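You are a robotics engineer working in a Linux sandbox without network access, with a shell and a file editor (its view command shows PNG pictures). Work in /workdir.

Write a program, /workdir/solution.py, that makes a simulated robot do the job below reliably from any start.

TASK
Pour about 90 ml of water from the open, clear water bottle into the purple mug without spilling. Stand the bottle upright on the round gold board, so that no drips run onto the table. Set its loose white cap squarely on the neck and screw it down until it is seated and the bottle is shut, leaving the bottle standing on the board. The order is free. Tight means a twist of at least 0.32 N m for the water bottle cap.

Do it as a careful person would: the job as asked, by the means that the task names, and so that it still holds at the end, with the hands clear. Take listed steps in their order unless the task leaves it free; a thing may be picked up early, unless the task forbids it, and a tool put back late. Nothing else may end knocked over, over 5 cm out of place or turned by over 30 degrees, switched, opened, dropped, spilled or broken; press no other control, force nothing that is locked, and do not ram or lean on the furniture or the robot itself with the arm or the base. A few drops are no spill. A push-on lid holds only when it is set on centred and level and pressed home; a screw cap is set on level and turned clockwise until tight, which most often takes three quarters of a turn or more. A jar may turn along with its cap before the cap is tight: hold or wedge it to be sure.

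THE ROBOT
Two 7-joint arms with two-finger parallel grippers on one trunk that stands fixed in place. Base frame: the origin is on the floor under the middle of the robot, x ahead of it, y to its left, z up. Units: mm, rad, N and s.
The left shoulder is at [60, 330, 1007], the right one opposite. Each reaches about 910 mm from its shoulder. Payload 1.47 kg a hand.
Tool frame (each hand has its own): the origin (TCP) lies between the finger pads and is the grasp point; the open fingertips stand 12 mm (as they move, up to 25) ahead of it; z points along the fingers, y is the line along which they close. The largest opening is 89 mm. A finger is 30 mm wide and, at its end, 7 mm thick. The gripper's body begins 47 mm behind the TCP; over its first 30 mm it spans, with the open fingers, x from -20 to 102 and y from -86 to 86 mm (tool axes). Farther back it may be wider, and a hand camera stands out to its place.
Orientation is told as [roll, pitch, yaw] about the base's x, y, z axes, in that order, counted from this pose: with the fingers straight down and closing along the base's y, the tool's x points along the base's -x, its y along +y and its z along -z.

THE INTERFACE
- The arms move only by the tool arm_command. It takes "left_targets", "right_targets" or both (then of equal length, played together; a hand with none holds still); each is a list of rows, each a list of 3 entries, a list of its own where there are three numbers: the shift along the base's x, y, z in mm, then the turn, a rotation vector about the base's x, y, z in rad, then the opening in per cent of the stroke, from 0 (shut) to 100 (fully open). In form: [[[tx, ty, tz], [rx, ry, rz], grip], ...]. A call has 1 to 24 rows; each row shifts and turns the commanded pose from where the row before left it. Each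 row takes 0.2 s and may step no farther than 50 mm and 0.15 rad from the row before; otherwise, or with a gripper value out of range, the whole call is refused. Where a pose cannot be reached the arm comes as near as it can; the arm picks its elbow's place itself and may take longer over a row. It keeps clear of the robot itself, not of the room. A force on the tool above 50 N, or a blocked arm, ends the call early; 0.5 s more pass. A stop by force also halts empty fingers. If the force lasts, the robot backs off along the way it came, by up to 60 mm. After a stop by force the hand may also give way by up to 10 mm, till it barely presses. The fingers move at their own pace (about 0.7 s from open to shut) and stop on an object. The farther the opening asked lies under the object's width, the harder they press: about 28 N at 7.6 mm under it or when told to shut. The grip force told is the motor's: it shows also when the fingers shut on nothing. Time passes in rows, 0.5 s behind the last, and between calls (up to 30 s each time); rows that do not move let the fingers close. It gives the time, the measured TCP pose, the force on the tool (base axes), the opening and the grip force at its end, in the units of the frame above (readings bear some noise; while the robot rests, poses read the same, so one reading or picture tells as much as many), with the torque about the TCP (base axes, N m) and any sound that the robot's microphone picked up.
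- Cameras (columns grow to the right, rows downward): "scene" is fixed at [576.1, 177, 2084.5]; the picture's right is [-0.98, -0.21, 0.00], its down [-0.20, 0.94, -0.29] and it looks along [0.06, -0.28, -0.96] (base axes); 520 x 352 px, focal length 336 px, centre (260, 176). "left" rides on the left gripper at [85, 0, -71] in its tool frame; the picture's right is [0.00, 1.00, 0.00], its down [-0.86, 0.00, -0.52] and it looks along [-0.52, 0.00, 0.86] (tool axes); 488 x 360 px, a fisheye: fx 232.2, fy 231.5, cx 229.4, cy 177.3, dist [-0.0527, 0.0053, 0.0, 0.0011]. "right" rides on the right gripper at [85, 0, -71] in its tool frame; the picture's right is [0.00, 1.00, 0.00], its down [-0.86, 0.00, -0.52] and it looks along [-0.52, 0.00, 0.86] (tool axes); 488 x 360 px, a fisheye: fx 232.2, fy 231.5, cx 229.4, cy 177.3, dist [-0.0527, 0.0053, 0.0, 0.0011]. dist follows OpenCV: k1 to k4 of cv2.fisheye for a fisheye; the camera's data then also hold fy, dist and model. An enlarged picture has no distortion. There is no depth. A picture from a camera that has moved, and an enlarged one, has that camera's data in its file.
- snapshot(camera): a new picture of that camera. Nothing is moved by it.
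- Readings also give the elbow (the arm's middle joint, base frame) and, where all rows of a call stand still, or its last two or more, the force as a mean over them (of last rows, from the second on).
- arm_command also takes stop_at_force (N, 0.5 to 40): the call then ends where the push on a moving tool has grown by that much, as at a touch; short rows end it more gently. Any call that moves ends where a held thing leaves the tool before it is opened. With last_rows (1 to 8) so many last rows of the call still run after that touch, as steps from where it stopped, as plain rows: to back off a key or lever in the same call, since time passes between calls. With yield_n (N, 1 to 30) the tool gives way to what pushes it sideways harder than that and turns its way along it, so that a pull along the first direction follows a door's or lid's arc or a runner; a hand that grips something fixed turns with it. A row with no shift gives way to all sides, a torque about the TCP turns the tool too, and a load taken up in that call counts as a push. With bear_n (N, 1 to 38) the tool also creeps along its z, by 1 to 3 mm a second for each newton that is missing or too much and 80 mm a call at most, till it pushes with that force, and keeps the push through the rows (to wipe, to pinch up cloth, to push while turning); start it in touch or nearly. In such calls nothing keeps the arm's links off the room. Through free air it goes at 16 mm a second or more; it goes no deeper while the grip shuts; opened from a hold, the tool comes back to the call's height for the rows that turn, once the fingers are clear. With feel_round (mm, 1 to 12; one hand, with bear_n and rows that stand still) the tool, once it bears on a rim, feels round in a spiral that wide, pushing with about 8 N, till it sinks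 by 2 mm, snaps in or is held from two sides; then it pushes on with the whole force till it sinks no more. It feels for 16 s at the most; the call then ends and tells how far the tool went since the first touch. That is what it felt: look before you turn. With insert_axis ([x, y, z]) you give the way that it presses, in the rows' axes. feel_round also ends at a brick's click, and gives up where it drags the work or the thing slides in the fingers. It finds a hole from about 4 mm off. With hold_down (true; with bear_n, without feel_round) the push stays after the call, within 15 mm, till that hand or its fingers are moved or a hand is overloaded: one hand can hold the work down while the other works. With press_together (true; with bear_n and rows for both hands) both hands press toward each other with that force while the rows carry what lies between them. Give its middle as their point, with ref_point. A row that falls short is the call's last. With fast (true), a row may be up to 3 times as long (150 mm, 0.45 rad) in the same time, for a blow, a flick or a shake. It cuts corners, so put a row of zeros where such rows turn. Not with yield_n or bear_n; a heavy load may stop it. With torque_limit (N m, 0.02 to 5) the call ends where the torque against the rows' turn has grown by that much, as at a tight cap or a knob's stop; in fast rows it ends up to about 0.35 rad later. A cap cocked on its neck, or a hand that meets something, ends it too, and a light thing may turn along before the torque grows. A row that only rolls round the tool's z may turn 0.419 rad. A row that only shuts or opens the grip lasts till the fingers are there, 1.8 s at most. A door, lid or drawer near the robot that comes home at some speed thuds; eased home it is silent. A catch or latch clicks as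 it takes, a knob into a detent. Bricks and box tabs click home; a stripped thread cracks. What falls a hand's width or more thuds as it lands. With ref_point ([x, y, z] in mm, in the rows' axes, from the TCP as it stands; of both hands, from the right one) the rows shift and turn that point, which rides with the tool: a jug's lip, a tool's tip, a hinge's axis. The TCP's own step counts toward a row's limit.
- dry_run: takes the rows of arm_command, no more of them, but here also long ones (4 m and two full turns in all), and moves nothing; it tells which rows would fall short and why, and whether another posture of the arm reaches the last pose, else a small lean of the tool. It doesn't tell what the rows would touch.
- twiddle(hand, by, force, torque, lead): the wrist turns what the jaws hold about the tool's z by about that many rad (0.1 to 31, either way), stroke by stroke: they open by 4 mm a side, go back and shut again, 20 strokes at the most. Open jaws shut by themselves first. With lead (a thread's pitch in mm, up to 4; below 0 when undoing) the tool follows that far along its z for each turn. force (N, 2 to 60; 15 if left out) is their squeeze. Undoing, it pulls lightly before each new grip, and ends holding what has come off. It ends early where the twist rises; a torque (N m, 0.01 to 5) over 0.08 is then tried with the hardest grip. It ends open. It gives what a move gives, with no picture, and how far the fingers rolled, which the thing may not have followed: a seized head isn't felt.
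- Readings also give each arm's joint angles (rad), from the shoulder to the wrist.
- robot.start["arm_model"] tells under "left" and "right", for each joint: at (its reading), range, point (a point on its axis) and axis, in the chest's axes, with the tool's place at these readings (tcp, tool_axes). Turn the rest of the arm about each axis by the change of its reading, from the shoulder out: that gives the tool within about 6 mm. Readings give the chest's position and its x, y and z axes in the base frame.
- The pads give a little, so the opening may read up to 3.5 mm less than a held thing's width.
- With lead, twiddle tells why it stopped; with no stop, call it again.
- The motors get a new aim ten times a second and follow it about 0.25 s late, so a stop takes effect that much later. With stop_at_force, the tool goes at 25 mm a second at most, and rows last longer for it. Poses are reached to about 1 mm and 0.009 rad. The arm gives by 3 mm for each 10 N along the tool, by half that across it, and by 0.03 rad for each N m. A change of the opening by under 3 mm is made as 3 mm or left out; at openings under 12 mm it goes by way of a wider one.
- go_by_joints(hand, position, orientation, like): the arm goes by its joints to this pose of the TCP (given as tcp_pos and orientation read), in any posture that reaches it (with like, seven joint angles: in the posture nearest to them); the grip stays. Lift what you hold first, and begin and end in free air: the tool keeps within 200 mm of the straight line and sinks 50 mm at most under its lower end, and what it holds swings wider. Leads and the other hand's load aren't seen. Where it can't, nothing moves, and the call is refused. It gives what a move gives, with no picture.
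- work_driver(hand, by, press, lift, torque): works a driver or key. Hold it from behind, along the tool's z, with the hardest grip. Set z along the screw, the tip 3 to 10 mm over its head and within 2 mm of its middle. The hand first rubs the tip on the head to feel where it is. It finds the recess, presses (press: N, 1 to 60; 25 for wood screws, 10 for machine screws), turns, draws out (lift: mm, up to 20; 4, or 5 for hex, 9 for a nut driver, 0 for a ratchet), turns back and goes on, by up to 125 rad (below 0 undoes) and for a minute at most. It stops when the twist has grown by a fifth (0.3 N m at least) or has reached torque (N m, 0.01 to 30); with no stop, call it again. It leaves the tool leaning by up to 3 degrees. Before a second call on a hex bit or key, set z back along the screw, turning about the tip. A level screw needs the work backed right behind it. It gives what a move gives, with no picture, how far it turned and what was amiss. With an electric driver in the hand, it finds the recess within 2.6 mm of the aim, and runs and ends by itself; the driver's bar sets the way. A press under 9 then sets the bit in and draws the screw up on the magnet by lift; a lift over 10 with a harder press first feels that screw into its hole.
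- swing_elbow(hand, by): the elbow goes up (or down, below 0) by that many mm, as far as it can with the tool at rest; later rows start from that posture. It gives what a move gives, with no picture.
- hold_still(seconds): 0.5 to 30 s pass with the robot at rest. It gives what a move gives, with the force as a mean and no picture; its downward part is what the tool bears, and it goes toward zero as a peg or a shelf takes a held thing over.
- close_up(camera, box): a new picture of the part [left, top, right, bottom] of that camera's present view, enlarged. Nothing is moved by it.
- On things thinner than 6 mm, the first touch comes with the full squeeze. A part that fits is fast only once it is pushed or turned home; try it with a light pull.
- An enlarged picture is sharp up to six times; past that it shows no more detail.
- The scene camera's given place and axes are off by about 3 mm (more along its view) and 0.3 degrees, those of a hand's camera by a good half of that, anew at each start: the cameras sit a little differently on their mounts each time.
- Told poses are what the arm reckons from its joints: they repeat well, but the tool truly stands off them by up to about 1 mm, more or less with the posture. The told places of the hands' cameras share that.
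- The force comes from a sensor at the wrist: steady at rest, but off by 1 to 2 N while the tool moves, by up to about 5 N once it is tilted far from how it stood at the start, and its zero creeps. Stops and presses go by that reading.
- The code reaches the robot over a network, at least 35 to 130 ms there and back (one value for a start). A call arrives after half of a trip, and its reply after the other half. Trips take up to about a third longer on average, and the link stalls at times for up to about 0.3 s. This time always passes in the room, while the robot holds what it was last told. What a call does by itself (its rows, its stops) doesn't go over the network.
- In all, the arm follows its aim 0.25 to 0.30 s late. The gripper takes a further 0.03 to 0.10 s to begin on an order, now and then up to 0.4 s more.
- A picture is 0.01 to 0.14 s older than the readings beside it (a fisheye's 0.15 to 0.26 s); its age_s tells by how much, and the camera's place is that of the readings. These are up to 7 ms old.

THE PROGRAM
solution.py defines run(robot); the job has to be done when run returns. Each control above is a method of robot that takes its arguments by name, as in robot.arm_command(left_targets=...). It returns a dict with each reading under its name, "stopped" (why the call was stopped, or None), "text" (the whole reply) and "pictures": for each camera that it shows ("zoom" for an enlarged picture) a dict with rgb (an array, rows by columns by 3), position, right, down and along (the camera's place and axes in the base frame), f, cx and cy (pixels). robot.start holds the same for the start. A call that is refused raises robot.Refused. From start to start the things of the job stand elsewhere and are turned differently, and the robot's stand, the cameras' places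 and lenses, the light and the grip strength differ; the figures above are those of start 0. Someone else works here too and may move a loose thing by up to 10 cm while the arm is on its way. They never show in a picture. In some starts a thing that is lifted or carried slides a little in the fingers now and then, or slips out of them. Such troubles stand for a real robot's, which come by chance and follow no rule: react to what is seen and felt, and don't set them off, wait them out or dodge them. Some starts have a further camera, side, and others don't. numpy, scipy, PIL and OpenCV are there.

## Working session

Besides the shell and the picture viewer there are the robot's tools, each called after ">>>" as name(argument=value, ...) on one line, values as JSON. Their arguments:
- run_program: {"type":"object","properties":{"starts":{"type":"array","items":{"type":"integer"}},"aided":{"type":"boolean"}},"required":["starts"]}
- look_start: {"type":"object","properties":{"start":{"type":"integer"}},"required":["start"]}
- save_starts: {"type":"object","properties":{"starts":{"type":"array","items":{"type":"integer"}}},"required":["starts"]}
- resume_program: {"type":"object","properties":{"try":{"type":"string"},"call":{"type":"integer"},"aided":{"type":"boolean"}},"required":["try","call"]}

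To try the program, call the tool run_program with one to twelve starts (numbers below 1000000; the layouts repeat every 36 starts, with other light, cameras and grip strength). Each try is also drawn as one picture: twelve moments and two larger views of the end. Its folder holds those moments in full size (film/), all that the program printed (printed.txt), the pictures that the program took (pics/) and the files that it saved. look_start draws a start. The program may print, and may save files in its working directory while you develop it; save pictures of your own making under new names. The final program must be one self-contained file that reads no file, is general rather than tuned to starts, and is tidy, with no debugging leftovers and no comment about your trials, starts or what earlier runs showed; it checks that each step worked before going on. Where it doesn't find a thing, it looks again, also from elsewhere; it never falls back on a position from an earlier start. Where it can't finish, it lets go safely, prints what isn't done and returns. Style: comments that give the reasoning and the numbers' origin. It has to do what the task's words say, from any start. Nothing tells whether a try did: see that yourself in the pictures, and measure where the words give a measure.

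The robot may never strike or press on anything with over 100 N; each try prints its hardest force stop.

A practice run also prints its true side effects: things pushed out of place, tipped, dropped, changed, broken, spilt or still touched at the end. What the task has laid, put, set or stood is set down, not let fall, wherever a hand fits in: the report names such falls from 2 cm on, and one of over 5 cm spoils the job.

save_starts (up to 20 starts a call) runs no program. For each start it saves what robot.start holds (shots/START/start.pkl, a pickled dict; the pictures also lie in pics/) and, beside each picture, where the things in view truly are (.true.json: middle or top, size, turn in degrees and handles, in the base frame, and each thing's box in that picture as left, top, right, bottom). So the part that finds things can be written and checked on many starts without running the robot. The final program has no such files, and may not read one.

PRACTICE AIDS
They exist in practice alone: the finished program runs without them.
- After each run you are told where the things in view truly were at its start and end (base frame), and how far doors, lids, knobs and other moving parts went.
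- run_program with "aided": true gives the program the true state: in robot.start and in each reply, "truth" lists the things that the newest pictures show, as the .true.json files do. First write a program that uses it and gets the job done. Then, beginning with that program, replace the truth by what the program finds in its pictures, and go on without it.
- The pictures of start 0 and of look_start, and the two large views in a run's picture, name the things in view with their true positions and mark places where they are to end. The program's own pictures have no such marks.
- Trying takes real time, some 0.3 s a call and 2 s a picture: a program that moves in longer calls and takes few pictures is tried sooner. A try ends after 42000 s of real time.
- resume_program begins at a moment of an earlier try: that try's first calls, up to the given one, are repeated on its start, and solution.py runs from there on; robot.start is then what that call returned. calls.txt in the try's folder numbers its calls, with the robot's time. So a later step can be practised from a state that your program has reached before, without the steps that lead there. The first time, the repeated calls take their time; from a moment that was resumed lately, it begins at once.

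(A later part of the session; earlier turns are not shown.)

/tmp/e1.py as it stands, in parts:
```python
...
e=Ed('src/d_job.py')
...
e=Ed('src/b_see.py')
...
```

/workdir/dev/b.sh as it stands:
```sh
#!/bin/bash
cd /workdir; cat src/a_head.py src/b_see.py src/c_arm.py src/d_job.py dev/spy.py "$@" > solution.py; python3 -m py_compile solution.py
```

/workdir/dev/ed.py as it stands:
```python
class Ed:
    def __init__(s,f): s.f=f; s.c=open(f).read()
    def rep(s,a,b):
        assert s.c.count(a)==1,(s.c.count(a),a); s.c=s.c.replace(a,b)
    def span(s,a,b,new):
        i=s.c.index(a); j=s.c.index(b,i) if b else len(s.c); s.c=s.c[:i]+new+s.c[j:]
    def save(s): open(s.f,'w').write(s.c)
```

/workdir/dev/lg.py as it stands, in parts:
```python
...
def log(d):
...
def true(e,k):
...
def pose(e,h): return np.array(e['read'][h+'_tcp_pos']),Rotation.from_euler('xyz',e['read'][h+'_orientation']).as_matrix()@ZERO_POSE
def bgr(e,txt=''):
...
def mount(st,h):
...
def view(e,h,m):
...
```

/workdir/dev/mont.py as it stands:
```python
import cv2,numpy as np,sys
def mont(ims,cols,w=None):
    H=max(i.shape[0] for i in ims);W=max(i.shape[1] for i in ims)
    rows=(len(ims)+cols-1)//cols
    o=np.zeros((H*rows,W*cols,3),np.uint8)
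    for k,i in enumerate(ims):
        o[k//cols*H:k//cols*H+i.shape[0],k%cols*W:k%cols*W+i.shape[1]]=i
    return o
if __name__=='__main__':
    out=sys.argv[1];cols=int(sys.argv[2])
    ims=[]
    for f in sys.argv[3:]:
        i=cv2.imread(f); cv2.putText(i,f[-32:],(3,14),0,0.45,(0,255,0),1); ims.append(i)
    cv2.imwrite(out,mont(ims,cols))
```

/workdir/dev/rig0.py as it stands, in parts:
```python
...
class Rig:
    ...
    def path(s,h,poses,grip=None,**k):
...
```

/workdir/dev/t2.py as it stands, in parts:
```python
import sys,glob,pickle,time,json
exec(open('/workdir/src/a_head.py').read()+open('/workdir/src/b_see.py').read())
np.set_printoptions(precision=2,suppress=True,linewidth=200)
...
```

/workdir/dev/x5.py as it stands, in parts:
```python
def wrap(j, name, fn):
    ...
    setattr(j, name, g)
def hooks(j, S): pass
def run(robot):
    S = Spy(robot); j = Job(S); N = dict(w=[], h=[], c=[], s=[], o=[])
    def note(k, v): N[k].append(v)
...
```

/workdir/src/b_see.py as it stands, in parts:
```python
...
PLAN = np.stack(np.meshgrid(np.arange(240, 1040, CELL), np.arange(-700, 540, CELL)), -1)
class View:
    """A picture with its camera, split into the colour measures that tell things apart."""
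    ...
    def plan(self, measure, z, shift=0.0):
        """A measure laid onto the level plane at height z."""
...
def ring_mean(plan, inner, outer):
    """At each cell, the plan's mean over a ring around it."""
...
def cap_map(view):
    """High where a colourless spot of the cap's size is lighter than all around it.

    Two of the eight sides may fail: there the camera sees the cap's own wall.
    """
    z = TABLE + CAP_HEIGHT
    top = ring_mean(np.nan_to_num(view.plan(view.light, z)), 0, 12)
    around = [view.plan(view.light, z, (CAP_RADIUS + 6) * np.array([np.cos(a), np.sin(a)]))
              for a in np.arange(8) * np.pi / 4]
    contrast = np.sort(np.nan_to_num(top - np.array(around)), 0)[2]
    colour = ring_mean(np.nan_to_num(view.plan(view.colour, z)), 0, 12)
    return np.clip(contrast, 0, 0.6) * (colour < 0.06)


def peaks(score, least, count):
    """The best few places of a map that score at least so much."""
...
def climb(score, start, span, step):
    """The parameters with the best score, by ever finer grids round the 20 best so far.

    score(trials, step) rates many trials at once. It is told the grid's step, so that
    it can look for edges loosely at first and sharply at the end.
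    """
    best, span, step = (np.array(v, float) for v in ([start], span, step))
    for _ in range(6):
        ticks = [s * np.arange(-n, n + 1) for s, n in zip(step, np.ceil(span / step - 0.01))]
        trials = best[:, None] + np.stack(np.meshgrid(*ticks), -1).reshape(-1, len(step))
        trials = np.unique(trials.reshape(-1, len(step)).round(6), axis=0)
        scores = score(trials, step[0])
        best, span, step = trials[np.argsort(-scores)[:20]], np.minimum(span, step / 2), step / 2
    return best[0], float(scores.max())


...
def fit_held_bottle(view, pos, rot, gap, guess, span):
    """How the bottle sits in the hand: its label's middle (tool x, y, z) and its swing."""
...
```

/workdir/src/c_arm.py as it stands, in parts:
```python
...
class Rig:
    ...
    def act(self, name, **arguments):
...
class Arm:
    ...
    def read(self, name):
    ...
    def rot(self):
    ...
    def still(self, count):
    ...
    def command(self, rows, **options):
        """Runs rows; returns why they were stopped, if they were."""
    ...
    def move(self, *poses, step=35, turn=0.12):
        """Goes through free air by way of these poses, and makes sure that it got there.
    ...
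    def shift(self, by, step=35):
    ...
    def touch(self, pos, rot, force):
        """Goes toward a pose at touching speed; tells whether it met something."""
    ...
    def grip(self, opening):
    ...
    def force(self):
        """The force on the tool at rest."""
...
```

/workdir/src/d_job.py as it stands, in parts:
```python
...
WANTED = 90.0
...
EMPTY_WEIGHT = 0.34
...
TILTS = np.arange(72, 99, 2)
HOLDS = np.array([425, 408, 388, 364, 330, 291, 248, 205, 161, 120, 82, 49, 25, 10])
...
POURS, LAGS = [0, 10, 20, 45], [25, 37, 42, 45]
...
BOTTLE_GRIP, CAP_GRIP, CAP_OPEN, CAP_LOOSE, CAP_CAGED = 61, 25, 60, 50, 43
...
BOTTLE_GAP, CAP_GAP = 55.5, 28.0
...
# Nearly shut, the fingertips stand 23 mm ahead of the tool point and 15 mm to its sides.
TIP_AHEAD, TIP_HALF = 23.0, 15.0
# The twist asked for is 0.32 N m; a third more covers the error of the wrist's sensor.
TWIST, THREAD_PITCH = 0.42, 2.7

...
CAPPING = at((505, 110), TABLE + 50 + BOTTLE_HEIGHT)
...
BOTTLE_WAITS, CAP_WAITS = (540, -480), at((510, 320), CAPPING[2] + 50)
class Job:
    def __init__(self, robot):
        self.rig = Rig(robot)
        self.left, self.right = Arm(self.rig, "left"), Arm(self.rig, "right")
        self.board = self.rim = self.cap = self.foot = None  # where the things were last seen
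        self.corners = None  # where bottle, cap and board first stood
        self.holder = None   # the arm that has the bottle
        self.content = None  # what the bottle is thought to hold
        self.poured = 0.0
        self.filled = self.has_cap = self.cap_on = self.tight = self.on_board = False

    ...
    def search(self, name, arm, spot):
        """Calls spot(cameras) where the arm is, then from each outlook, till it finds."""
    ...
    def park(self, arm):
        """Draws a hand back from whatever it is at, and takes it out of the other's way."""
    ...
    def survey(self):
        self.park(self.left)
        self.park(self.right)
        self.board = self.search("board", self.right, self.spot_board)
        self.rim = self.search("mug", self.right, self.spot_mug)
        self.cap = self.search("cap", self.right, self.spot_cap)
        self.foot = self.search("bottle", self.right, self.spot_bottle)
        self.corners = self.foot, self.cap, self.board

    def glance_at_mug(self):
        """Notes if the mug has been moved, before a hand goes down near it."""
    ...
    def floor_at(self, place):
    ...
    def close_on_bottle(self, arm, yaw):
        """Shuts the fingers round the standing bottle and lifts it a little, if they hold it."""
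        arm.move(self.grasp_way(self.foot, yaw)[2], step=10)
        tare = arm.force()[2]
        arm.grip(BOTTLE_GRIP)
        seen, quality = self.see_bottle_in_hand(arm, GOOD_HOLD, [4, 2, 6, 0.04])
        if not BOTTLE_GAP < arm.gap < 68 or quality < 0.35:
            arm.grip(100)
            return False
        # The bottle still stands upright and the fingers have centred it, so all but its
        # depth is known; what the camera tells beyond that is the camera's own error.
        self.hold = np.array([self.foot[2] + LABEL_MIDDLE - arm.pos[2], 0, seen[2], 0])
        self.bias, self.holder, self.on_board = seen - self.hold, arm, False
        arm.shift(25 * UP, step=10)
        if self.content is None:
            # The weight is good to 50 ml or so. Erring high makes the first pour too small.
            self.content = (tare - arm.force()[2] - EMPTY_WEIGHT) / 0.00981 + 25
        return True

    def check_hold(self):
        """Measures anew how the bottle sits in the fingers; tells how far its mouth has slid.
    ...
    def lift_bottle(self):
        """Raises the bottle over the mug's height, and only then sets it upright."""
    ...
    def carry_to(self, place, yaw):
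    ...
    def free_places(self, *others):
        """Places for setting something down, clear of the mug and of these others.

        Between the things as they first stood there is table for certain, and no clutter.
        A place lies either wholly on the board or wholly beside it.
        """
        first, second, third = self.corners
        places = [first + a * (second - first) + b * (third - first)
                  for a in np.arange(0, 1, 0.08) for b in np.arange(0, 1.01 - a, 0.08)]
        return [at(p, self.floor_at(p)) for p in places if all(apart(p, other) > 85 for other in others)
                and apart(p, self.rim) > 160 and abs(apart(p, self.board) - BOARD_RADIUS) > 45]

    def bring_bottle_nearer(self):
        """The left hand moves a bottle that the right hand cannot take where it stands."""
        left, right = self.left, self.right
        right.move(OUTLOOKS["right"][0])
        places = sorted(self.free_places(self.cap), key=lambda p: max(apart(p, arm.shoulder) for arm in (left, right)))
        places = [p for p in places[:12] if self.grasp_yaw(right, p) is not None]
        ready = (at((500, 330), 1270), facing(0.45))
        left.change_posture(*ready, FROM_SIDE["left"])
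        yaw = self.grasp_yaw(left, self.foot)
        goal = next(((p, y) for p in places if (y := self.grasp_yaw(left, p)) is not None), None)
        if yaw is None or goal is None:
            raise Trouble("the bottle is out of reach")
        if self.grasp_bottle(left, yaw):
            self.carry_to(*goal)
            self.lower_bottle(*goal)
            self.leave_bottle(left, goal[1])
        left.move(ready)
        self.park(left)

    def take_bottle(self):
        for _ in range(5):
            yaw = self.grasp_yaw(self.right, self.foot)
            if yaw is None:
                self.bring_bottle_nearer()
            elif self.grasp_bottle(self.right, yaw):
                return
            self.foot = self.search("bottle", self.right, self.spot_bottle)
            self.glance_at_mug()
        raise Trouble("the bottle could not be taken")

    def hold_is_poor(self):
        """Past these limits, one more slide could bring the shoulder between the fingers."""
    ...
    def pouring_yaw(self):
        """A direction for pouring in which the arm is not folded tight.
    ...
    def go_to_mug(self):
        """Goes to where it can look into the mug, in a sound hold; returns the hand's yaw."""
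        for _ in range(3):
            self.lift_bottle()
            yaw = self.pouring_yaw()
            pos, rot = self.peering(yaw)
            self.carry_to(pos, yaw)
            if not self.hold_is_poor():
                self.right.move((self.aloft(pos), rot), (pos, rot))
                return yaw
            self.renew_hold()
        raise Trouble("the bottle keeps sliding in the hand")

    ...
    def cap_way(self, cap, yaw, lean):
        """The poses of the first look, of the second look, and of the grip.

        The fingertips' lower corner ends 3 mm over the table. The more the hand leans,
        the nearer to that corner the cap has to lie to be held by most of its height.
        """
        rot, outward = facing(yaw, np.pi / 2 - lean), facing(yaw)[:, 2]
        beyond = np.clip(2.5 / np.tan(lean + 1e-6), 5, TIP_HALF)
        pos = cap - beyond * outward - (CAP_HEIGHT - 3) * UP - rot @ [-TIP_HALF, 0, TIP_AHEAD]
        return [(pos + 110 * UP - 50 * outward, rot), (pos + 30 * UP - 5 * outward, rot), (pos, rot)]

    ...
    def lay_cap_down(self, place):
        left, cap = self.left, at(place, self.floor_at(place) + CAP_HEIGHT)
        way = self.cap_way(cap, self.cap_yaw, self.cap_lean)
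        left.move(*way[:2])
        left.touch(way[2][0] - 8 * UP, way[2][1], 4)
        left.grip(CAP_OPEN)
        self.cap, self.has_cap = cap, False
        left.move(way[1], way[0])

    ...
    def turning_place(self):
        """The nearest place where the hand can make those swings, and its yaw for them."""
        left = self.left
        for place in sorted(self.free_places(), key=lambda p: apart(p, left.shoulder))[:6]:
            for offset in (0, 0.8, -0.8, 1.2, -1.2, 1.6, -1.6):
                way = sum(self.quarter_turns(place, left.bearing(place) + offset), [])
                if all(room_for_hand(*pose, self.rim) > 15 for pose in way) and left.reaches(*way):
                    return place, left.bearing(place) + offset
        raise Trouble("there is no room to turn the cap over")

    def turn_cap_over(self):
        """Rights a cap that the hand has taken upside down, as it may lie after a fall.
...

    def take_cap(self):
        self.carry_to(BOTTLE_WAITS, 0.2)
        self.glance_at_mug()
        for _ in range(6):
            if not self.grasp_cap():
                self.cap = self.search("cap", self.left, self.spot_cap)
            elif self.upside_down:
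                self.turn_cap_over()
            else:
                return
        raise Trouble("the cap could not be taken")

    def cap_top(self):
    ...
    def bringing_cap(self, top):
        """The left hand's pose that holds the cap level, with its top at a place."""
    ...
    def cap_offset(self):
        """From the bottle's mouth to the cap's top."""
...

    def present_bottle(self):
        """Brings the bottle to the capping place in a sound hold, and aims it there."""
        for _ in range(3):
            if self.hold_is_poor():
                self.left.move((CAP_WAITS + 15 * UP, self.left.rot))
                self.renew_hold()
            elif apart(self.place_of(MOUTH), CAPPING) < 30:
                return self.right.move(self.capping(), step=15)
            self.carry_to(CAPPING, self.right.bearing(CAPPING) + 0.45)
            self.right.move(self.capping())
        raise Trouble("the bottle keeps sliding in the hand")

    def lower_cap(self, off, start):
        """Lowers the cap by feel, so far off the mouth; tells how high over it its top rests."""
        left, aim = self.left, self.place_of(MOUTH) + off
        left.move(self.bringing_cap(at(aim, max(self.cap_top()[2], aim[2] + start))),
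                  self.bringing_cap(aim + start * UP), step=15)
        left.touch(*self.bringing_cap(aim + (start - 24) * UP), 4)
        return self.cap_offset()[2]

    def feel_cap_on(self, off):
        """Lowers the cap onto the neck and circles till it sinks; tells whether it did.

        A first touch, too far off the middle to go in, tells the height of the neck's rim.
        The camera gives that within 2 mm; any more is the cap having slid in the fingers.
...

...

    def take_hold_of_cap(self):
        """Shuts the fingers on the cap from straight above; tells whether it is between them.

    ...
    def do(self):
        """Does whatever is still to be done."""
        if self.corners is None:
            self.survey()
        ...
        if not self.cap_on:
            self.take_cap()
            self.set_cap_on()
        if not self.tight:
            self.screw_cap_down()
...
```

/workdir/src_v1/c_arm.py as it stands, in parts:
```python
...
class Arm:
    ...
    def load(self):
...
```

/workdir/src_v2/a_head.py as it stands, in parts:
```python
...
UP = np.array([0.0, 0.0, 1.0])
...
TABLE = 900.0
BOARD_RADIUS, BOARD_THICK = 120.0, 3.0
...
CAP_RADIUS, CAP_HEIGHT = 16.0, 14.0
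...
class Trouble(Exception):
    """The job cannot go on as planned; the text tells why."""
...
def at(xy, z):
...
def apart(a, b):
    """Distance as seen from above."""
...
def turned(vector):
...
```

View /tmp/m.png

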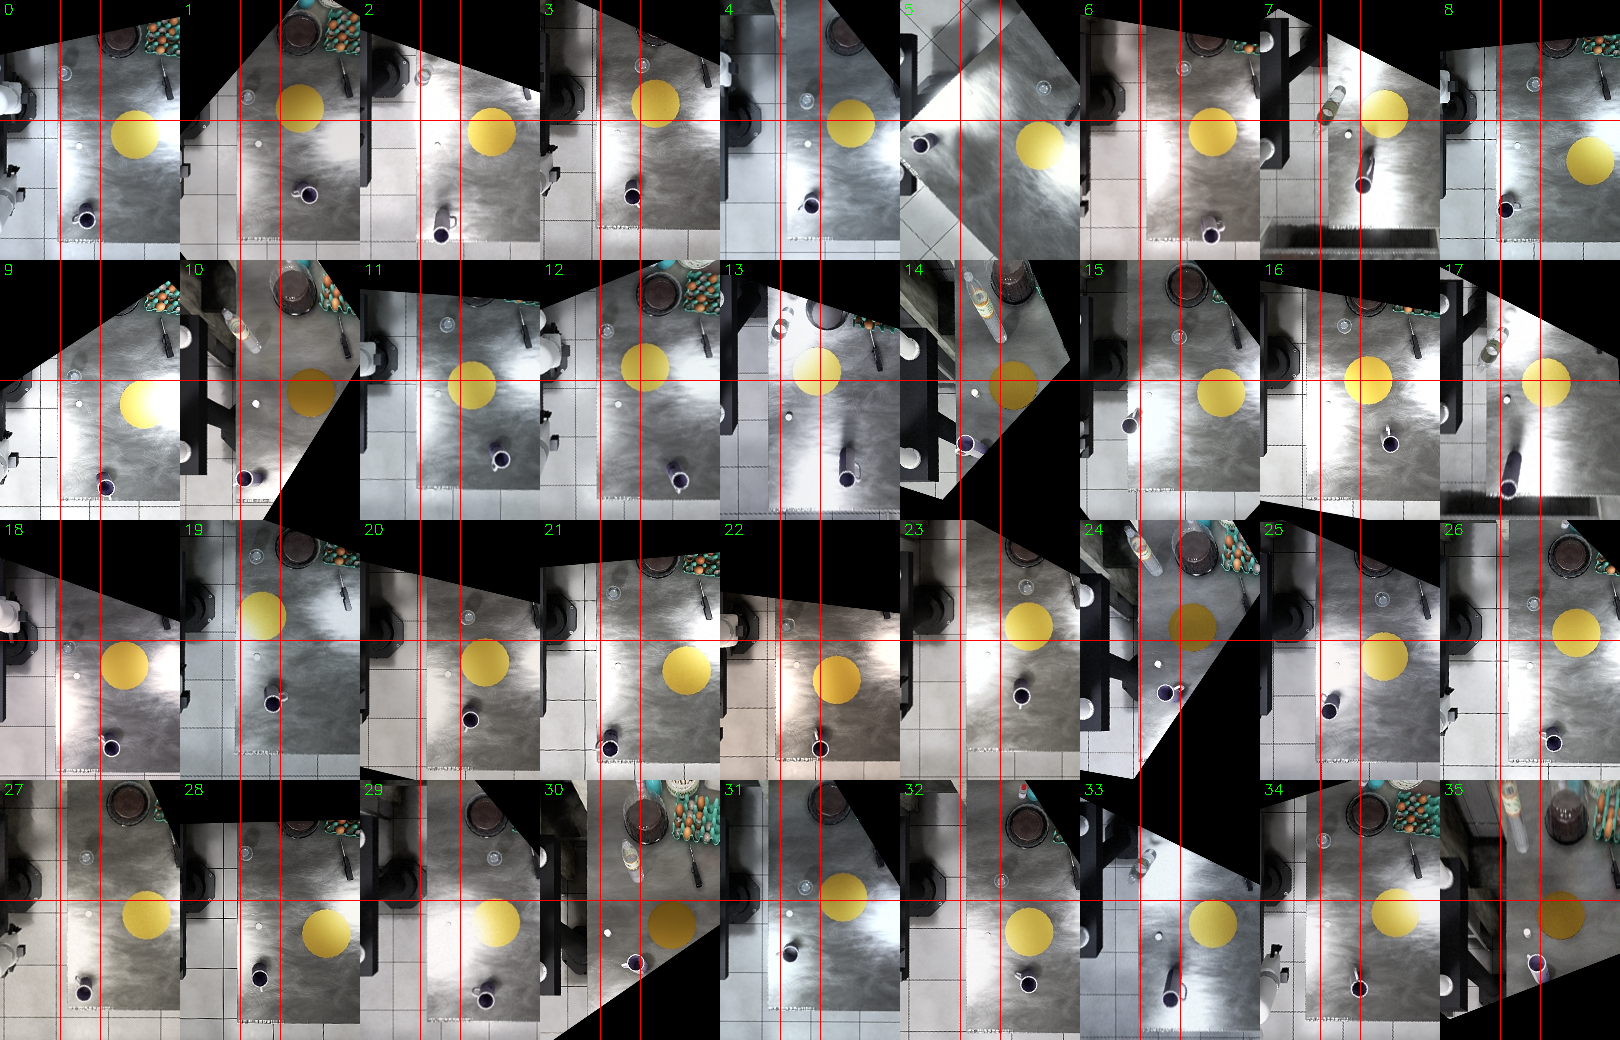

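```bash
cd /workdir; cat > dev/v32.py <<'E'
import sys; sys.path.insert(0,'/workdir/dev')
from lg import *
import re
for d in sys.argv[1:]:
    try: L=pickle.load(open(d+'/log.pkl','rb'))
    except Exception: continue
    if not L or not isinstance(L[0],dict) or 'stack' not in L[0]: continue
    F=[(i,e) for i,e in enumerate(L) if e['name']=='hold_still' and 'close_on_bottle' in e['stack']]
    if len(F)<2: continue
    h=F[0][1]['read']; s='left' if 'bring_bottle_nearer' in F[0][1]['stack'] else 'right'
    w=(F[0][1]['read'][s+'_mean force'][2]-F[1][1]['read'][s+'_mean force'][2]-0.34)/0.00981
    nx=[e for e in L[F[1][0]+1:F[1][0]+4] if e['name']=='arm_command'][:2]
    w2=[round((F[0][1]['read'][s+'_mean force'][2]-e['read'].get(s+'_mean force',[0,0,np.nan])[2]-0.34)/0.00981) for e in nx if s+'_mean force' in e['read']]
    tl=[e['T'].get('water bottle',{}).get('tilt') for e in L if e['name']=='hold_still' and 'tip' in e['stack']]
    tl=[np.degrees(np.arccos(pose(e,'right')[1][2,0])) for e in L if e['name']=='hold_still' and 'tip' in e['stack']]
    W=re.search(r'W (.*?) \|',open(d+'/printed.txt').read())
    if not W: continue
    ws=[int(x) for x in W.group(1).split() if x.isdigit()]
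    if not tl or not ws or len(ws)<len(tl)+1: continue
    c=np.interp(tl[-1],TILTS,HOLDS)+np.interp(ws[-1]-ws[-2],POURS,LAGS)+ws[-1]
    print(d[5:],s[0],'est%.0f'%w,w2,'impl%.0f'%c,'err%.0f'%(w-c),ws,np.array(tl))
E
python3 dev/v32.py runs/01[5-9]*_start* runs/02*_start* 2>&1 | cut -c1-200
```

```text
018_start15 r est267 [] impl283 err-15 [0, 40, 87] [86.3 88.5]
018_start25 l est288 [] impl282 err6 [0, 21, 52, 88] [84.9 86.8 88.5]
018_start3 r est251 [] impl215 err36 [0, 0, 51, 87] [86.7 89.9 91.9]
018_start31 r est210 [] impl225 err-15 [0, 26, 75, 91] [88.6 90.9 91.4]
018_start7 r est219 [] impl221 err-2 [0, 28, 73, 92] [88.6 90.9 91.7]
018_start8 r est223 [] impl248 err-25 [0, 47, 93] [88.3 90.5]
019_start14 r est261 [] impl257 err4 [0, 29, 77, 82, 87] [86.5 88.8 88.7 89.1]
019_start20 r est278 [] impl257 err21 [0, 5, 57, 86] [85.7 88.4 89.6]
019_start25 l est282 [] impl287 err-5 [0, 33, 69, 92] [85.7 87.7 88.4]
019_start28 r est227 [] impl258 err-31 [0, 51, 89] [88.  89.8]
019_start3 r est175 [] impl216 err-41 [0, 57, 86] [90.4 91.7]
019_start30 r est231 [] impl236 err-4 [0, 32, 77, 93] [87.9 90.2 90.9]
019_start33 r est201 [] impl208 err-8 [0, 26, 72, 92] [89.2 91.5 92.5]
019_start8 r est267 [] impl249 err18 [0, 0, 61, 96] [86.1 89.1 90.6]
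020_start10 r est300 [271, 245] impl266 err33 [0, 0, 51, 86] [84.5 87.5 89.2]
020_start11 r est241 [243, 246] impl244 err-4 [0, 31, 79, 84, 92] [87.3 89.7 89.7 90.1]
020_start12 r est181 [154, 156] impl205 err-23 [0, 50, 88] [90.5 92.6]
020_start13 r est222 [217, 226] impl243 err-20 [0, 35, 80, 88] [88.3 90.4 90. ]
020_start15 r est269 [258, 261] impl281 err-12 [0, 35, 78, 88] [86.1 88.  88.2]
020_start5 l est247 [253, 203] impl264 err-17 [0, 35, 77, 90] [86.9 89.  89.3]
020_start8 r est244 [224, 223] impl247 err-4 [0, 26, 65, 94] [87.2 89.2 90.5]
020_start9 r est225 [213, 219] impl235 err-9 [0, 29, 77, 91] [88.1 90.6 90.8]
021_start0 r est215 [218, 218] impl214 err1 [0, 19, 67, 94] [88.7 91.3 92.3]
021_start1 r est228 [217, 218] impl231 err-2 [0, 25, 66, 91] [87.9 90.  91.2]
021_start12 r est181 [168, 164] impl204 err-22 [0, 41, 90] [90.2 92.8]
021_start15 r est278 [270, 269] impl287 err-8 [0, 27, 78, 90] [85.7 88.  88.1]
021_start16 r est262 [275, 274] impl278 err-16 [0, 32, 77, 88] [86.2 88.2 88.4]
021_start18 r est236 [241, 240] impl230 err6 [0, 23, 67, 84, 88] [87.6 89.9 90.6 90.4]
021_start2 r est222 [222, 220] impl220 err3 [0, 22, 59, 89] [88.1 90.2 91.7]
021_start21 r est222 [211, 214] impl212 err11 [0, 0, 74, 91] [88.  91.6 92.1]
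021_start4 r est226 [252, 250] impl215 err11 [0, 13, 59, 88] [87.9 90.4 91.9]
021_start6 r est280 [273, 275] impl290 err-9 [0, 29, 69, 91] [85.2 87.3 88.2]
024_start17 r est236 [242, 241] impl234 err2 [0, 16, 57, 91] [87.2 89.5 91.1]
024_start19 l est293 [-43] impl287 err5 [0, 19, 68, 92] [85.  87.4 88.4]
024_start22 r est268 [276, 272] impl272 err-4 [0, 22, 61, 92] [86.  87.9 89.2]
024_start23 l est254 [248, 288] impl252 err2 [0, 26, 64, 91] [86.9 88.9 90.1]
024_start24 r est224 [279, 265] impl285 err-61 [0, 84, 88] [88.2 87.7]
024_start26 r est244 [224, 225] impl225 err19 [0, 0, 54, 91] [87.1 89.8 91.6]
024_start27 r est273 [267, 269] impl280 err-7 [0, 25, 67, 93] [85.6 87.8 88.8]
024_start29 l est256 [269, 273] impl252 err4 [0, 24, 72, 88] [86.8 89.3 89.8]
024_start32 r est220 [217, 220] impl245 err-25 [0, 44, 88] [88.5 90.4]
024_start34 r est284 [240, 242] impl210 err74 [0, 0, 0, 69, 95] [85.1 87.9 91.4 92.6]
024_start35 r est278 [277, 273] impl285 err-7 [0, 25, 67, 94] [85.4 87.6 88.6]
024_start7 r est257 [241, 265] impl217 err40 [0, 0, 56, 82, 88] [86.7 89.9 91.1 91.2]
```

```bash
cd /workdir; cat > dev/v33.py <<'E'
import sys; sys.path.insert(0,'/workdir/dev')
from lg import *
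# surroundings of true and false cap peaks in the logged wide views
tr=[];fa=[]
for d in sys.argv[1:]:
    try: L=log(d)
    except Exception: continue
    for i,e in enumerate(L):
        if e['name']=='snapshot' and ('survey' in e['stack'] or 'spot_cap' in e['stack'] or 'spot_board' in e['stack']) and i<150:
            c=true(e,'cap')
            if not abs(c[2]-908)<6: continue
            v=View(e['pic']); m=cap_map(v)
            other=np.nan_to_num(v.plan(v.colour,TABLE))*(np.nan_to_num(v.plan(v.yellow,TABLE))<0.03)
            S=ring_mean(other.astype(np.float32),20,45)
            for g in peaks(m,0.125,6):
                k=tuple(np.argwhere((PLAN==g).all(-1))[0])
                (tr if apart(g,c)<25 else fa).append((d[5:],i,e['args']['camera'],g,round(float(m[k]),2),round(float(S[k]),3)))
print('true',len(tr),np.round(np.percentile([t[5] for t in tr],[50,90,100])*1000))
for t in sorted(tr,key=lambda t:-t[5])[:5]: print(t)
print('false',len(fa))
for t in fa:
    if t[3][0]>700 and t[3][1]>200 and t[4]>0.3: print(*t)
E
python3 dev/v33.py runs/024_start* runs/021_start* 2>&1 | tail -70 | cut -c1-120
```

```text
true 54 [ 6.  9. 12.]
('024_start17', 78, 'scene', array([528., -32.]), 0.6, 0.012)
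('024_start17', 139, 'right', array([488., 244.]), 0.48, 0.012)
('021_start16', 19, 'right', array([ 544., -116.]), 0.6, 0.012)
('021_start6', 2, 'right', array([ 632., -136.]), 0.6, 0.01)
('024_start17', 90, 'right', array([532.,  -4.]), 0.59, 0.009)
false 486
024_start17 90 right [1036.  388.] 0.36 0.078
024_start19 3 scene [892. 448.] 0.35 0.05
024_start24 3 scene [1004.  456.] 0.39 0.059
024_start34 2 right [1032.  332.] 0.39 0.078
024_start34 2 right [748. 488.] 0.31 0.03
024_start34 3 scene [960. 504.] 0.6 0.104
024_start34 3 scene [956. 460.] 0.55 0.079
024_start34 3 scene [888. 432.] 0.42 0.052
024_start34 3 scene [1036.  348.] 0.38 0.079
024_start34 78 scene [960. 504.] 0.6 0.105
024_start34 78 scene [956. 460.] 0.57 0.079
024_start34 78 scene [888. 432.] 0.48 0.054
024_start34 90 right [1032.  336.] 0.58 0.073
024_start34 91 scene [960. 504.] 0.6 0.104
024_start34 91 scene [956. 460.] 0.56 0.079
024_start34 91 scene [888. 432.] 0.44 0.052
024_start34 91 scene [1036.  348.] 0.37 0.08
024_start34 125 scene [960. 504.] 0.6 0.104
024_start34 125 scene [956. 460.] 0.56 0.079
024_start34 125 scene [888. 432.] 0.48 0.054
024_start34 137 right [1032.  336.] 0.6 0.075
024_start34 138 scene [960. 504.] 0.6 0.104
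024_start34 138 scene [956. 460.] 0.56 0.079
024_start34 138 scene [888. 432.] 0.43 0.052
024_start34 138 scene [1036.  348.] 0.38 0.08
021_start0 3 scene [1008.  448.] 0.52 0.084
021_start0 3 scene [944. 424.] 0.36 0.059
021_start0 76 scene [1008.  448.] 0.52 0.083
021_start0 76 scene [944. 424.] 0.37 0.059
021_start0 89 scene [1008.  448.] 0.53 0.084
021_start0 89 scene [944. 424.] 0.37 0.059
021_start0 89 scene [900. 432.] 0.31 0.046
021_start12 2 right [812. 512.] 0.31 0.03
021_start12 3 scene [1008.  464.] 0.49 0.079
021_start12 3 scene [1008.  508.] 0.43 0.112
021_start12 3 scene [784. 536.] 0.37 0.019
021_start15 2 right [1036.  396.] 0.45 0.084
021_start16 2 right [1036.  344.] 0.4 0.076
021_start16 11 right [1036.  336.] 0.37 0.07
021_start17 9 right [1032.  388.] 0.35 0.069
021_start17 13 right [1028.  380.] 0.37 0.067
021_start17 17 right [1032.  388.] 0.37 0.071
021_start17 25 right [1032.  388.] 0.34 0.072
021_start17 31 right [1032.  392.] 0.32 0.074
021_start17 38 right [1032.  388.] 0.44 0.074
021_start17 54 right [1036.  392.] 0.35 0.074
021_start17 57 right [1036.  396.] 0.32 0.088
021_start19 3 scene [892. 448.] 0.35 0.05
021_start19 8 scene [892. 448.] 0.36 0.049
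021_start19 12 scene [892. 452.] 0.35 0.051
```

```bash
cd /workdir; cat > dev/v34.py <<'E'
import sys; sys.path.insert(0,'/workdir/dev')
from lg import *
L=log(sys.argv[1]); ims=[]
st=pickle.load(open(f"shots/{sys.argv[1].split('start')[1]}/start.pkl",'rb')); m=mount(st,'right')
for i,e in enumerate(L):
    if e['name']=='snapshot' and 'see_bottle_in_hand' in e['stack'] and e['args']['camera']=='right':
        p,R=pose(e,'right'); v=view(e,'right',m)
        h,q=fit_held_bottle(v,p,R,e['read']['right_finger_gap'],[9,0,4,0],[32,0,8,0.16])
        t=e['T']['water bottle']
        print(i,e['stack'][3:5],h[:3],'sw%.1f'%np.degrees(h[3]),'q%.2f'%q,'true',R.T@(true(e,'bottle')-p),'tilt',t['tilt'],'handpitch%.1f'%np.degrees(np.arcsin(R[2,2])))
        if str(i) in sys.argv[2:]: ims.append(bgr(e,str(i)))
if ims: cv2.imwrite('/tmp/m.png',np.hstack(ims))
E
python3 dev/v34.py runs/024_start35 74 81 141
```

```text
17 ['close_on_bottle', 'grasp_bottle'] [15.9  0.   4.2] sw-0.2 q0.72 true [-4.1 -0.   3.8] tilt 0 handpitch-0.0
24 ['check_hold', 'hold_is_poor'] [15.6  0.   3.7] sw0.3 q0.74 true [-4.3  0.2  4.4] tilt 0 handpitch0.0
69 ['check_hold', 'hold_is_poor'] [15.2  0.   4.2] sw-0.1 q0.74 true [-4.   0.3  4.5] tilt 0 handpitch-0.2
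73 ['check_hold', 'hold_is_poor'] [15.8  0.   4.1] sw0.0 q0.70 true [-4.2  0.5  4.4] tilt 0 handpitch0.0
81 ['check_hold', 'feel_cap_on'] [13.9  0.   2.6] sw-2.8 q0.68 true [-6.2  0.   4.2] tilt 3 handpitch-0.1
83 ['check_hold', 'hold_is_poor'] [14.   0.   2.5] sw-2.6 q0.69 true [-7.   0.4  4.3] tilt 3 handpitch-0.2
91 ['check_hold', 'feel_cap_on'] [12.4  0.   2.6] sw-4.2 q0.67 true [-8.3  0.7  4.9] tilt 2 handpitch-2.9
93 ['check_hold', 'hold_is_poor'] [12.3  0.   2.4] sw-4.5 q0.68 true [-8.6  0.1  4.9] tilt 2 handpitch-3.0
101 ['check_hold', 'feel_cap_on'] [11.1  0.   1.7] sw-7.4 q0.63 true [-8.9  0.   4.9] tilt 2 handpitch-5.5
103 ['check_hold', 'hold_is_poor'] [11.1  0.   1.7] sw-7.3 q0.64 true [-9.1 -0.3  4.9] tilt 3 handpitch-4.9
115 ['check_hold', 'lower_bottle'] [11.9  0.   0.9] sw-6.6 q0.64 true [-9.7  0.5  4.8] tilt 0 handpitch-7.1
118 ['check_hold', 'lower_bottle'] [11.5  0.   1.4] sw-6.9 q0.64 true [-8.9  0.5  4.9] tilt 1 handpitch-6.5
128 ['close_on_bottle', 'grasp_bottle'] [15.7  0.   5.2] sw-0.1 q0.71 true [-4.6  0.5  5.1] tilt 0 handpitch0.2
133 ['check_hold', 'hold_is_poor'] [15.6  0.   5.4] sw-0.1 q0.71 true [-4.7  0.3  5.4] tilt 0 handpitch-0.0
141 ['check_hold', 'feel_cap_on'] [14.2  0.   4.1] sw0.1 q0.71 true [-6.3 -0.3  4.5] tilt 1 handpitch-0.5
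143 ['check_hold', 'screw_cap_down'] [14.3  0.   4.2] sw0.1 q0.70 true [-5.9  0.3  4.1] tilt 1 handpitch-0.6
148 ['check_hold', 'screw_cap_down'] [14.1  0.   3.8] sw-0.6 q0.69 true [-5.7  0.3  4.2] tilt 1 handpitch-0.7
160 ['check_hold', 'lower_bottle'] [14.2  0.   3.7] sw-0.6 q0.72 true [-6.3  0.6  4.2] tilt 1 handpitch-0.7
163 ['check_hold', 'lower_bottle'] [14.1  0.   3.7] sw-0.6 q0.69 true [-6.1  0.3  4.1] tilt 0 handpitch-0.3
```

View /tmp/m.png

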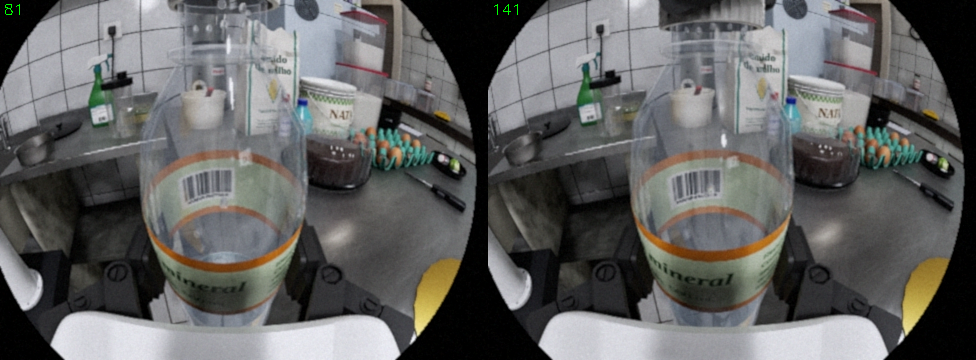

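```bash
cd /workdir; for d in runs/019_* runs/02*_start*; do echo -n "${d:5} "; grep -o '| S.*| tw' $d/printed.txt | tr -s ' ' | cut -c1-110; echo; done | grep S | cut -c1-130
```

```text
019_start14 | S 13.0 4.7 [ 4.5 1.1 -0.8]ok | tw
019_start20 | S 13.9 14.0 [ 4.9 0. -1.2]ok | tw
019_start25 | S 12.8 12.8 [ 3.6 -0.8 -1. ]ok | tw
019_start28 | S 13.7 5.3 [ 5.6 -0.1 -0.2]ok | tw
019_start3 | S 14.3 14.0 [5.1 2. 0.2]ok | tw
019_start30 | S 14.5 6.0 [ 6.1 1.1 -0.4]ok | tw
019_start33 | S 14.3 14.4 [14.3 -0.8 3.7]NO 14.4 5.5 [ 5.2 -0.6 -1. ]ok | tw
019_start8 | S 13.7 13.6 [5.4 1.1 1. ]ok | tw
020_start10 | S 12.7 4.6 [ 4.7 -0.6 0.5]ok | tw
020_start11 | S 13.2 4.8 [5.4 0.1 0.4]ok | tw
020_start12 | S 6.1 [6. 8.3 0.2]NO 5.7 [ 5.6 8.5 -0.6]NO 6.1 [6. 8. 0.1]NO 5.6 [ 5.6 9. -1.3]NO 5.8 [ 5.8 8.9 -0.1]NO 5.9 
020_start13 | S 12.7 12.6 [ 3.1 -1.4 0.6]ok | tw
020_start15 | S 10.6 10.4 [2. 0.5 0.6]ok | tw
020_start5 | S 13.3 4.8 [ 5.2 0.4 -0.3]ok | tw
020_start8 | S 13.4 13.5 [5. 0.2 0.6]ok | tw
020_start9 | S 12.8 4.4 [ 4.6 -0.2 -1. ]ok | tw
021_start0 | S 13.9 14.0 [13.1 3.1 0.3]NO 13.1 13.7 [13.4 -0.5 -4.6]NO 13.2 13.5 [13.2 0.5 -1.8]NO 13.3 13.4 [13.2 -0.5 -
021_start1 | S 14.8 6.3 [ 6. 0.5 -0.5]ok | tw
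021_start12 | S 13.4 4.9 [ 4.6 -0.1 -0.6]ok | tw
021_start15 | S 11.5 4.0 [ 4. 0.8 -0.4]ok | tw
021_start16 | S 13.0 4.6 [ 5.1 -0.2 0.3]ok | tw
021_start17 | S | tw
021_start18 | S 14.3 6.0 [6.2 0. 0.3]ok | tw
021_start19 | S | tw
021_start2 | S 14.2 6.1 [ 6.1 -0. 0.4]ok | tw
021_start21 | S 12.5 4.0 [ 3.8 -0.2 0.3]ok | tw
021_start4 | S 14.3 5.6 [ 5. -1.2 0.3]ok | tw
021_start6 | S 14.5 5.8 [ 5.5 -0.1 -0.1]ok | tw
022_start17 | S FLIP179 FLIP0 13.0 4.4 [ 4.6 0.4 -0.7]ok | tw
022_start18 | S FLIP0 14.1 14.0 [ 5.7 -0.4 0.4]ok | tw
022_start19 | S FLIP180 FLIP0 14.2 5.9 [ 5.6 -0. 0.1]ok | tw
022_start6 | S FLIP179 FLIP0 14.3 5.3 [ 5.4 -0. 0.5]ok | tw
024_start17 | S FLIP0 13.3 4.7 [ 5. -0.1 0.9]ok | tw
024_start19 | S 13.0 12.8 [4.9 0.3 0.6]ok | tw
024_start22 | S 13.2 4.9 [ 4.4 -0.6 -0.7]ok | tw
024_start23 | S 12.9 4.5 [ 4.5 -0.3 0.1]ok | tw
024_start24 | S 1.7 [ 4.8 12. 0.2]NO 1.7 [ 5. 12.8 0.7]NO 1.8 [ 4.9 11.6 -0.1]NO 1.5 [ 4.2 11.8 0. ]NO 1.6 [ 6.1 11.7 -0.4
024_start26 | S 11.6 3.3 [ 3.1 -0.2 -0.4]ok | tw
024_start27 | S 14.2 13.8 [ 4.9 -0.6 0.4]ok | tw
024_start29 | S | tw
024_start32 | S 14.1 5.4 [ 5.4 0.3 -0. ]ok | tw
024_start34 | S | tw
024_start35 | S 14.4 13.9 [13. 0.1 0.9]NO 13.7 13.4 [13.7 2.7 0.7]NO 13.6 13.9 [14.6 -1. 9.3]NO 13.9 14.0 [ 5.6 0.1 -0.3]o
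024_start7 | S 13.9 14.3 [4.8 1.5 0.5]ok | tw
```

```bash
cd /workdir; rm -rf src_v3; cp -r src src_v3; cat > dev/p30.py <<'E'
import sys; sys.path.insert(0,'/workdir/dev')
from ed import Ed
b=Ed('/workdir/src/b_see.py')
b.rep('''    Two of the eight sides may fail: there the camera sees the cap's own wall.
''','''    Two of the eight sides may fail: there the camera sees the cap's own wall. It must lie
    on steel or on the board; eggshells in their green tray look much the same.
''')
b.rep('''    colour = ring_mean(np.nan_to_num(view.plan(view.colour, z)), 0, 12)
    return np.clip(contrast, 0, 0.6) * (colour < 0.06)
''','''    colour, yellow = (np.nan_to_num(view.plan(measure, z)) for measure in (view.colour, view.yellow))
    plain = (ring_mean(colour, 0, 12) < 0.06) & (ring_mean(colour * (yellow < 0.03), 20, 45) < 0.035)
    return np.clip(contrast, 0, 0.6) * plain
''')
b.save()
d=Ed('/workdir/src/d_job.py')
d.span('''        Between the things as they first stood''','''    def bring_bottle_nearer''','''        The area that bottle, cap and board first spanned is free of clutter on its near side.
        A place lies either wholly on the board or wholly beside it.
        """
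        places = PLAN[::5, ::5].reshape(-1, 2)
        places = places[((places > self.area[0] - 10) & (places < self.area[1] + 10)).all(1)]
        return [at(p, self.floor_at(p)) for p in places if all(apart(p, other) > 85 for other in others)
                and apart(p, self.rim) > 160 and abs(apart(p, self.board) - BOARD_RADIUS) > 45]

''')
d.rep('''        self.corners = None  # where bottle, cap and board first stood
''','''        self.area = None     # the least and the greatest x and y of bottle, cap and board at first
''')
d.rep('''        self.corners = self.foot, self.cap, self.board
''','''        self.area = np.sort([self.foot, self.cap, self.board], 0)[::2, :2]
''')
d.rep('if self.corners is None','if self.area is None')
d.rep('places[:12] if self.grasp_yaw','places[:20] if self.grasp_yaw')
d.rep('''            # The weight is good to 50 ml or so. Erring high makes the first pour too small.
            self.content = (tare - arm.force()[2] - EMPTY_WEIGHT) / 0.00981 + 25
''','''            # The sensor is good to 0.7 N, or 70 ml; erring high makes the first pour too small.
            # A bottle that seems nearly empty may not have left the table, and counts as full.
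            weighed = (tare - arm.force()[2] - EMPTY_WEIGHT) / 0.00981
            self.content = weighed + 35 if weighed > 1.5 * WANTED else HOLDS[0]
''')
d.rep('''        for _ in range(3):
            self.lift_bottle()
            yaw = self.pouring_yaw()''','''        for _ in range(5):
            self.lift_bottle()
            yaw = self.pouring_yaw()''')
d.rep('''        for _ in range(3):
            if self.hold_is_poor():
                self.left.move((CAP_WAITS + 15 * UP, self.left.rot))
''','''        for _ in range(6):
            if self.hold_is_poor():
                self.withdraw_cap_hand()
''')
d.rep('''        left.touch(way[2][0] - 8 * UP, way[2][1], 4)
        left.grip(CAP_OPEN)
''','''        if not left.touch(way[2][0] - 8 * UP, way[2][1], 4):
            raise Trouble("the cap finds nothing to lie on")
        left.grip(CAP_OPEN)
''')
d.rep('''apart(p, left.shoulder))[:6]:''','''apart(p, left.shoulder))[:16:2]:''')
d.span('''    def take_cap(self):''','''        for _ in range(6):''','''    def take_cap(self):
        if self.has_cap:
            self.lay_cap_down(self.cap)
''')
d.span('''    def feel_cap_on(self, off):''','''    def take_hold_of_cap''','''    def feel_rim(self):
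        """How high over the mouth the cap's top is when it rests on the neck's rim.

        The touch is too far off the middle for it to go in. The camera gives that height
        within 2 mm; any more is the cap having slid in the fingers, which is noted.
        """
        felt = self.lower_cap(12 * self.right.rot[:, 1], CAP_HEIGHT + 10)
        self.left.shift(5 * UP)
        on_rim = np.clip(felt, CAP_HEIGHT - 2, CAP_HEIGHT + 2)
        self.cap_hold += self.left.rot.T @ UP * (on_rim - felt)
        return on_rim

    def feel_cap_on(self, off, on_rim):
        """Lowers the cap onto the neck and circles till it sinks; tells whether it did.

        Over the neck the cap comes to rest on the thread, 9 mm lower than on the rim.
        """
        if on_rim - self.lower_cap(off, on_rim + 4) < 5.5:
            self.left.command(self.left.still(2), bear_n=8, feel_round=5, insert_axis=[0, 0, -1])
        return self.check_hold() < 6 and 5.5 < on_rim - self.cap_offset()[2] < 13

    def set_cap_on(self):
        """Brings both together and lets the cap find its way over the neck by feel.

        It gives up if the fingertips reach over 20 mm below the cap's top, as they would
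        then meet the neck's collar.
        """
        left = self.left
        left.move(self.bringing_cap(CAP_WAITS))
        # Each pair of fingers centres its load, so the aim is least sure along the right hand.
        for across, along in ((0, 0), (0, 0), (0, -3), (0, 3), (3, 0), (-3, 0)):
            self.present_bottle()
            if left.gap < CAP_GAP:
                raise Trouble("the cap has slipped out of the hand")
            on_rim = self.feel_rim()
            if left.rot[2] @ (self.cap_hold - TIP_CORNER) > 20:
                break
            if self.feel_cap_on(self.right.rot @ [0, across, along], on_rim):
                self.seat = self.cap_offset()
                left.grip(CAP_LOOSE)
                self.has_cap, self.cap_on = False, True
                return
            left.move(self.bringing_cap(at(self.cap_top(), CAPPING[2] + 35)), step=15)
        self.withdraw_cap_hand()

    def cap_bottle(self):
        """Puts the cap on, taking it afresh if it slides in the fingers or out of them."""
        for _ in range(5):
            self.carry_to(BOTTLE_WAITS, 0.2)
            self.glance_at_mug()
            try:
                self.take_cap()
                self.set_cap_on()
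            except Trouble:
                if self.left.gap > CAP_GAP or self.holder is None:
                    raise
                self.has_cap = False
                self.left.grip(CAP_OPEN)
                self.park(self.left)
            if self.cap_on:
                return
        raise Trouble("the cap does not go over the neck")

''')
d.rep('''    def present_bottle(self):''','''    def withdraw_cap_hand(self):
        """Up off the neck, then aside, so that the bottle can be moved."""
        left, aside = self.left, CAP_WAITS + 15 * UP
        left.move((at(left.pos, aside[2]), left.rot), (aside, left.rot), step=20)

    def present_bottle(self):''')
d.rep('''            self.take_cap()
            self.set_cap_on()
        if not self.tight''','''            self.cap_bottle()
        if not self.tight''')
d.rep('''TIP_AHEAD, TIP_HALF = 23.0, 15.0
''','''TIP_AHEAD, TIP_HALF = 23.0, 15.0
TIP_CORNER = np.array([-TIP_HALF, 0, TIP_AHEAD])  # the lower one, when the hand leans
''')
d.rep('rot @ [-TIP_HALF, 0, TIP_AHEAD]','rot @ TIP_CORNER')
d.save()
E
python3 dev/p30.py; diff src_v3/d_job.py src/d_job.py | head -0; grep -n "def take_cap" -A14 src/d_job.py
```

```text
532:    def take_cap(self):
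533-        if self.has_cap:
534-            self.lay_cap_down(self.cap)
535-        for _ in range(6):
536-            if not self.grasp_cap():
537-                self.cap = self.search("cap", self.left, self.spot_cap)
538-            elif self.upside_down:
539-                self.turn_cap_over()
540-            else:
541-                return
542-        raise Trouble("the cap could not be taken")
543-
544-    def cap_top(self):
545-        return self.left.pos + self.left.rot @ self.cap_hold
546-
```

```bash
cd /workdir; cat > dev/p31.py <<'E'
import sys; sys.path.insert(0,'/workdir/dev')
from ed import Ed
d=Ed('/workdir/src/d_job.py')
d.rep('''            if left.gap < CAP_GAP:
                raise Trouble("the cap has slipped out of the hand")
            on_rim''','''            on_rim''')
d.rep('''(start - 24) * UP), 4)
''','''(start - 24) * UP), 4)
        if left.gap < CAP_GAP:
            raise Trouble("the cap has slipped out of the hand")
''')
d.save()
x=Ed('/workdir/dev/x5.py')
x.rep('''    hooks(j, S)
''','''    wrap(j, 'take_cap', lambda r: note('s', 'T')); wrap(j, 'park', lambda r, a: j.area is not None and note('s', 'p' + a.side[0]))
    hooks(j, S)
''')
x.save()
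E
python3 dev/p31.py; sed -n 30,60p dev/x6.py; python3 - <<'E'
import pickle
for s in (2,3,4,5,19,23,25,29,34,35):
    st=pickle.load(open(f'/workdir/shots/{s}/start.pkl','rb')); print(s,st['left_tcp_pos'])
E
```

```text
def hooks(j, S):
    j.filled = True
    f = j.take_cap; n = [0]
    def g():
        f()
        if not n[0]:
            n[0] = 1; j.turn_cap_over(); f()
    j.take_cap = g
2 [358.2, 157.6, 1222.3]
3 [329.3, 211.7, 1222.2]
4 [357.2, 160.8, 1222.6]
5 [342.6, 189.3, 1259.0]
19 [248.6, 202.2, 1302.0]
23 [342.1, 190.4, 1222.5]
25 [340.0, 193.7, 1278.0]
29 [345.7, 184.1, 1253.0]
34 [274.4, 165.6, 1322.3]
35 [347.3, 179.7, 1268.8]
```

```bash
cd /workdir; cp dev/x5.py dev/x7.py; cat >> dev/x7.py <<'E'
def hooks(j, S):
    k = {358.2: 2, 329.3: 3, 357.2: 4, 342.6: 5, 248.6: 19, 342.1: 23, 340.0: 25, 345.7: 29, 274.4: 34, 347.3: 35}
    s = k[min(k, key=lambda x: abs(x - S.start['left_tcp_pos'][0]))]
    j.filled = s != 34
    f = j.take_cap; n = [0]
    def g():
        f()
        if not n[0]:
            n[0] = 1
            if s in (5, 29, 35): j.turn_cap_over(); f()
            if s == 2: j.cap_hold += j.left.rot.T @ UP * 12      # as if it had slid
            if s == 3:
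                j.left.move((at((560, 60), 960), j.left.rot)); j.left.grip(60); j.left.shift(40 * UP); j.left.grip(CAP_GRIP)
    j.take_cap = g
    if s == 2:
        fr = j.feel_rim; m = [0]
        def r():
            v = fr()
            if not m[0]: m[0] = 1; j.cap_hold += j.left.rot.T @ UP * 12
            return v
        j.feel_rim = r
    if s == 4:
        tc = j.turn_cap; m = [0]
        def t(by, **o):
            if not m[0]:
                m[0] = 1; j.take_hold_of_cap(); l = j.left
                l.move((l.pos, turned([0.25, 0, 0]) @ l.rot))
                rep = j.rig.act("twiddle", hand="left", by=by, force=20, lead=2.7, **o)
                print('cocked', rep['fingers rolled'], rep['stopped'], S.T['water bottle cap']); l.grip(CAP_LOOSE)
                return 2.0, True
            return tc(by, **o)
        j.turn_cap = t
E
dev/b.sh dev/x7.py
```

```text
(no output)
```

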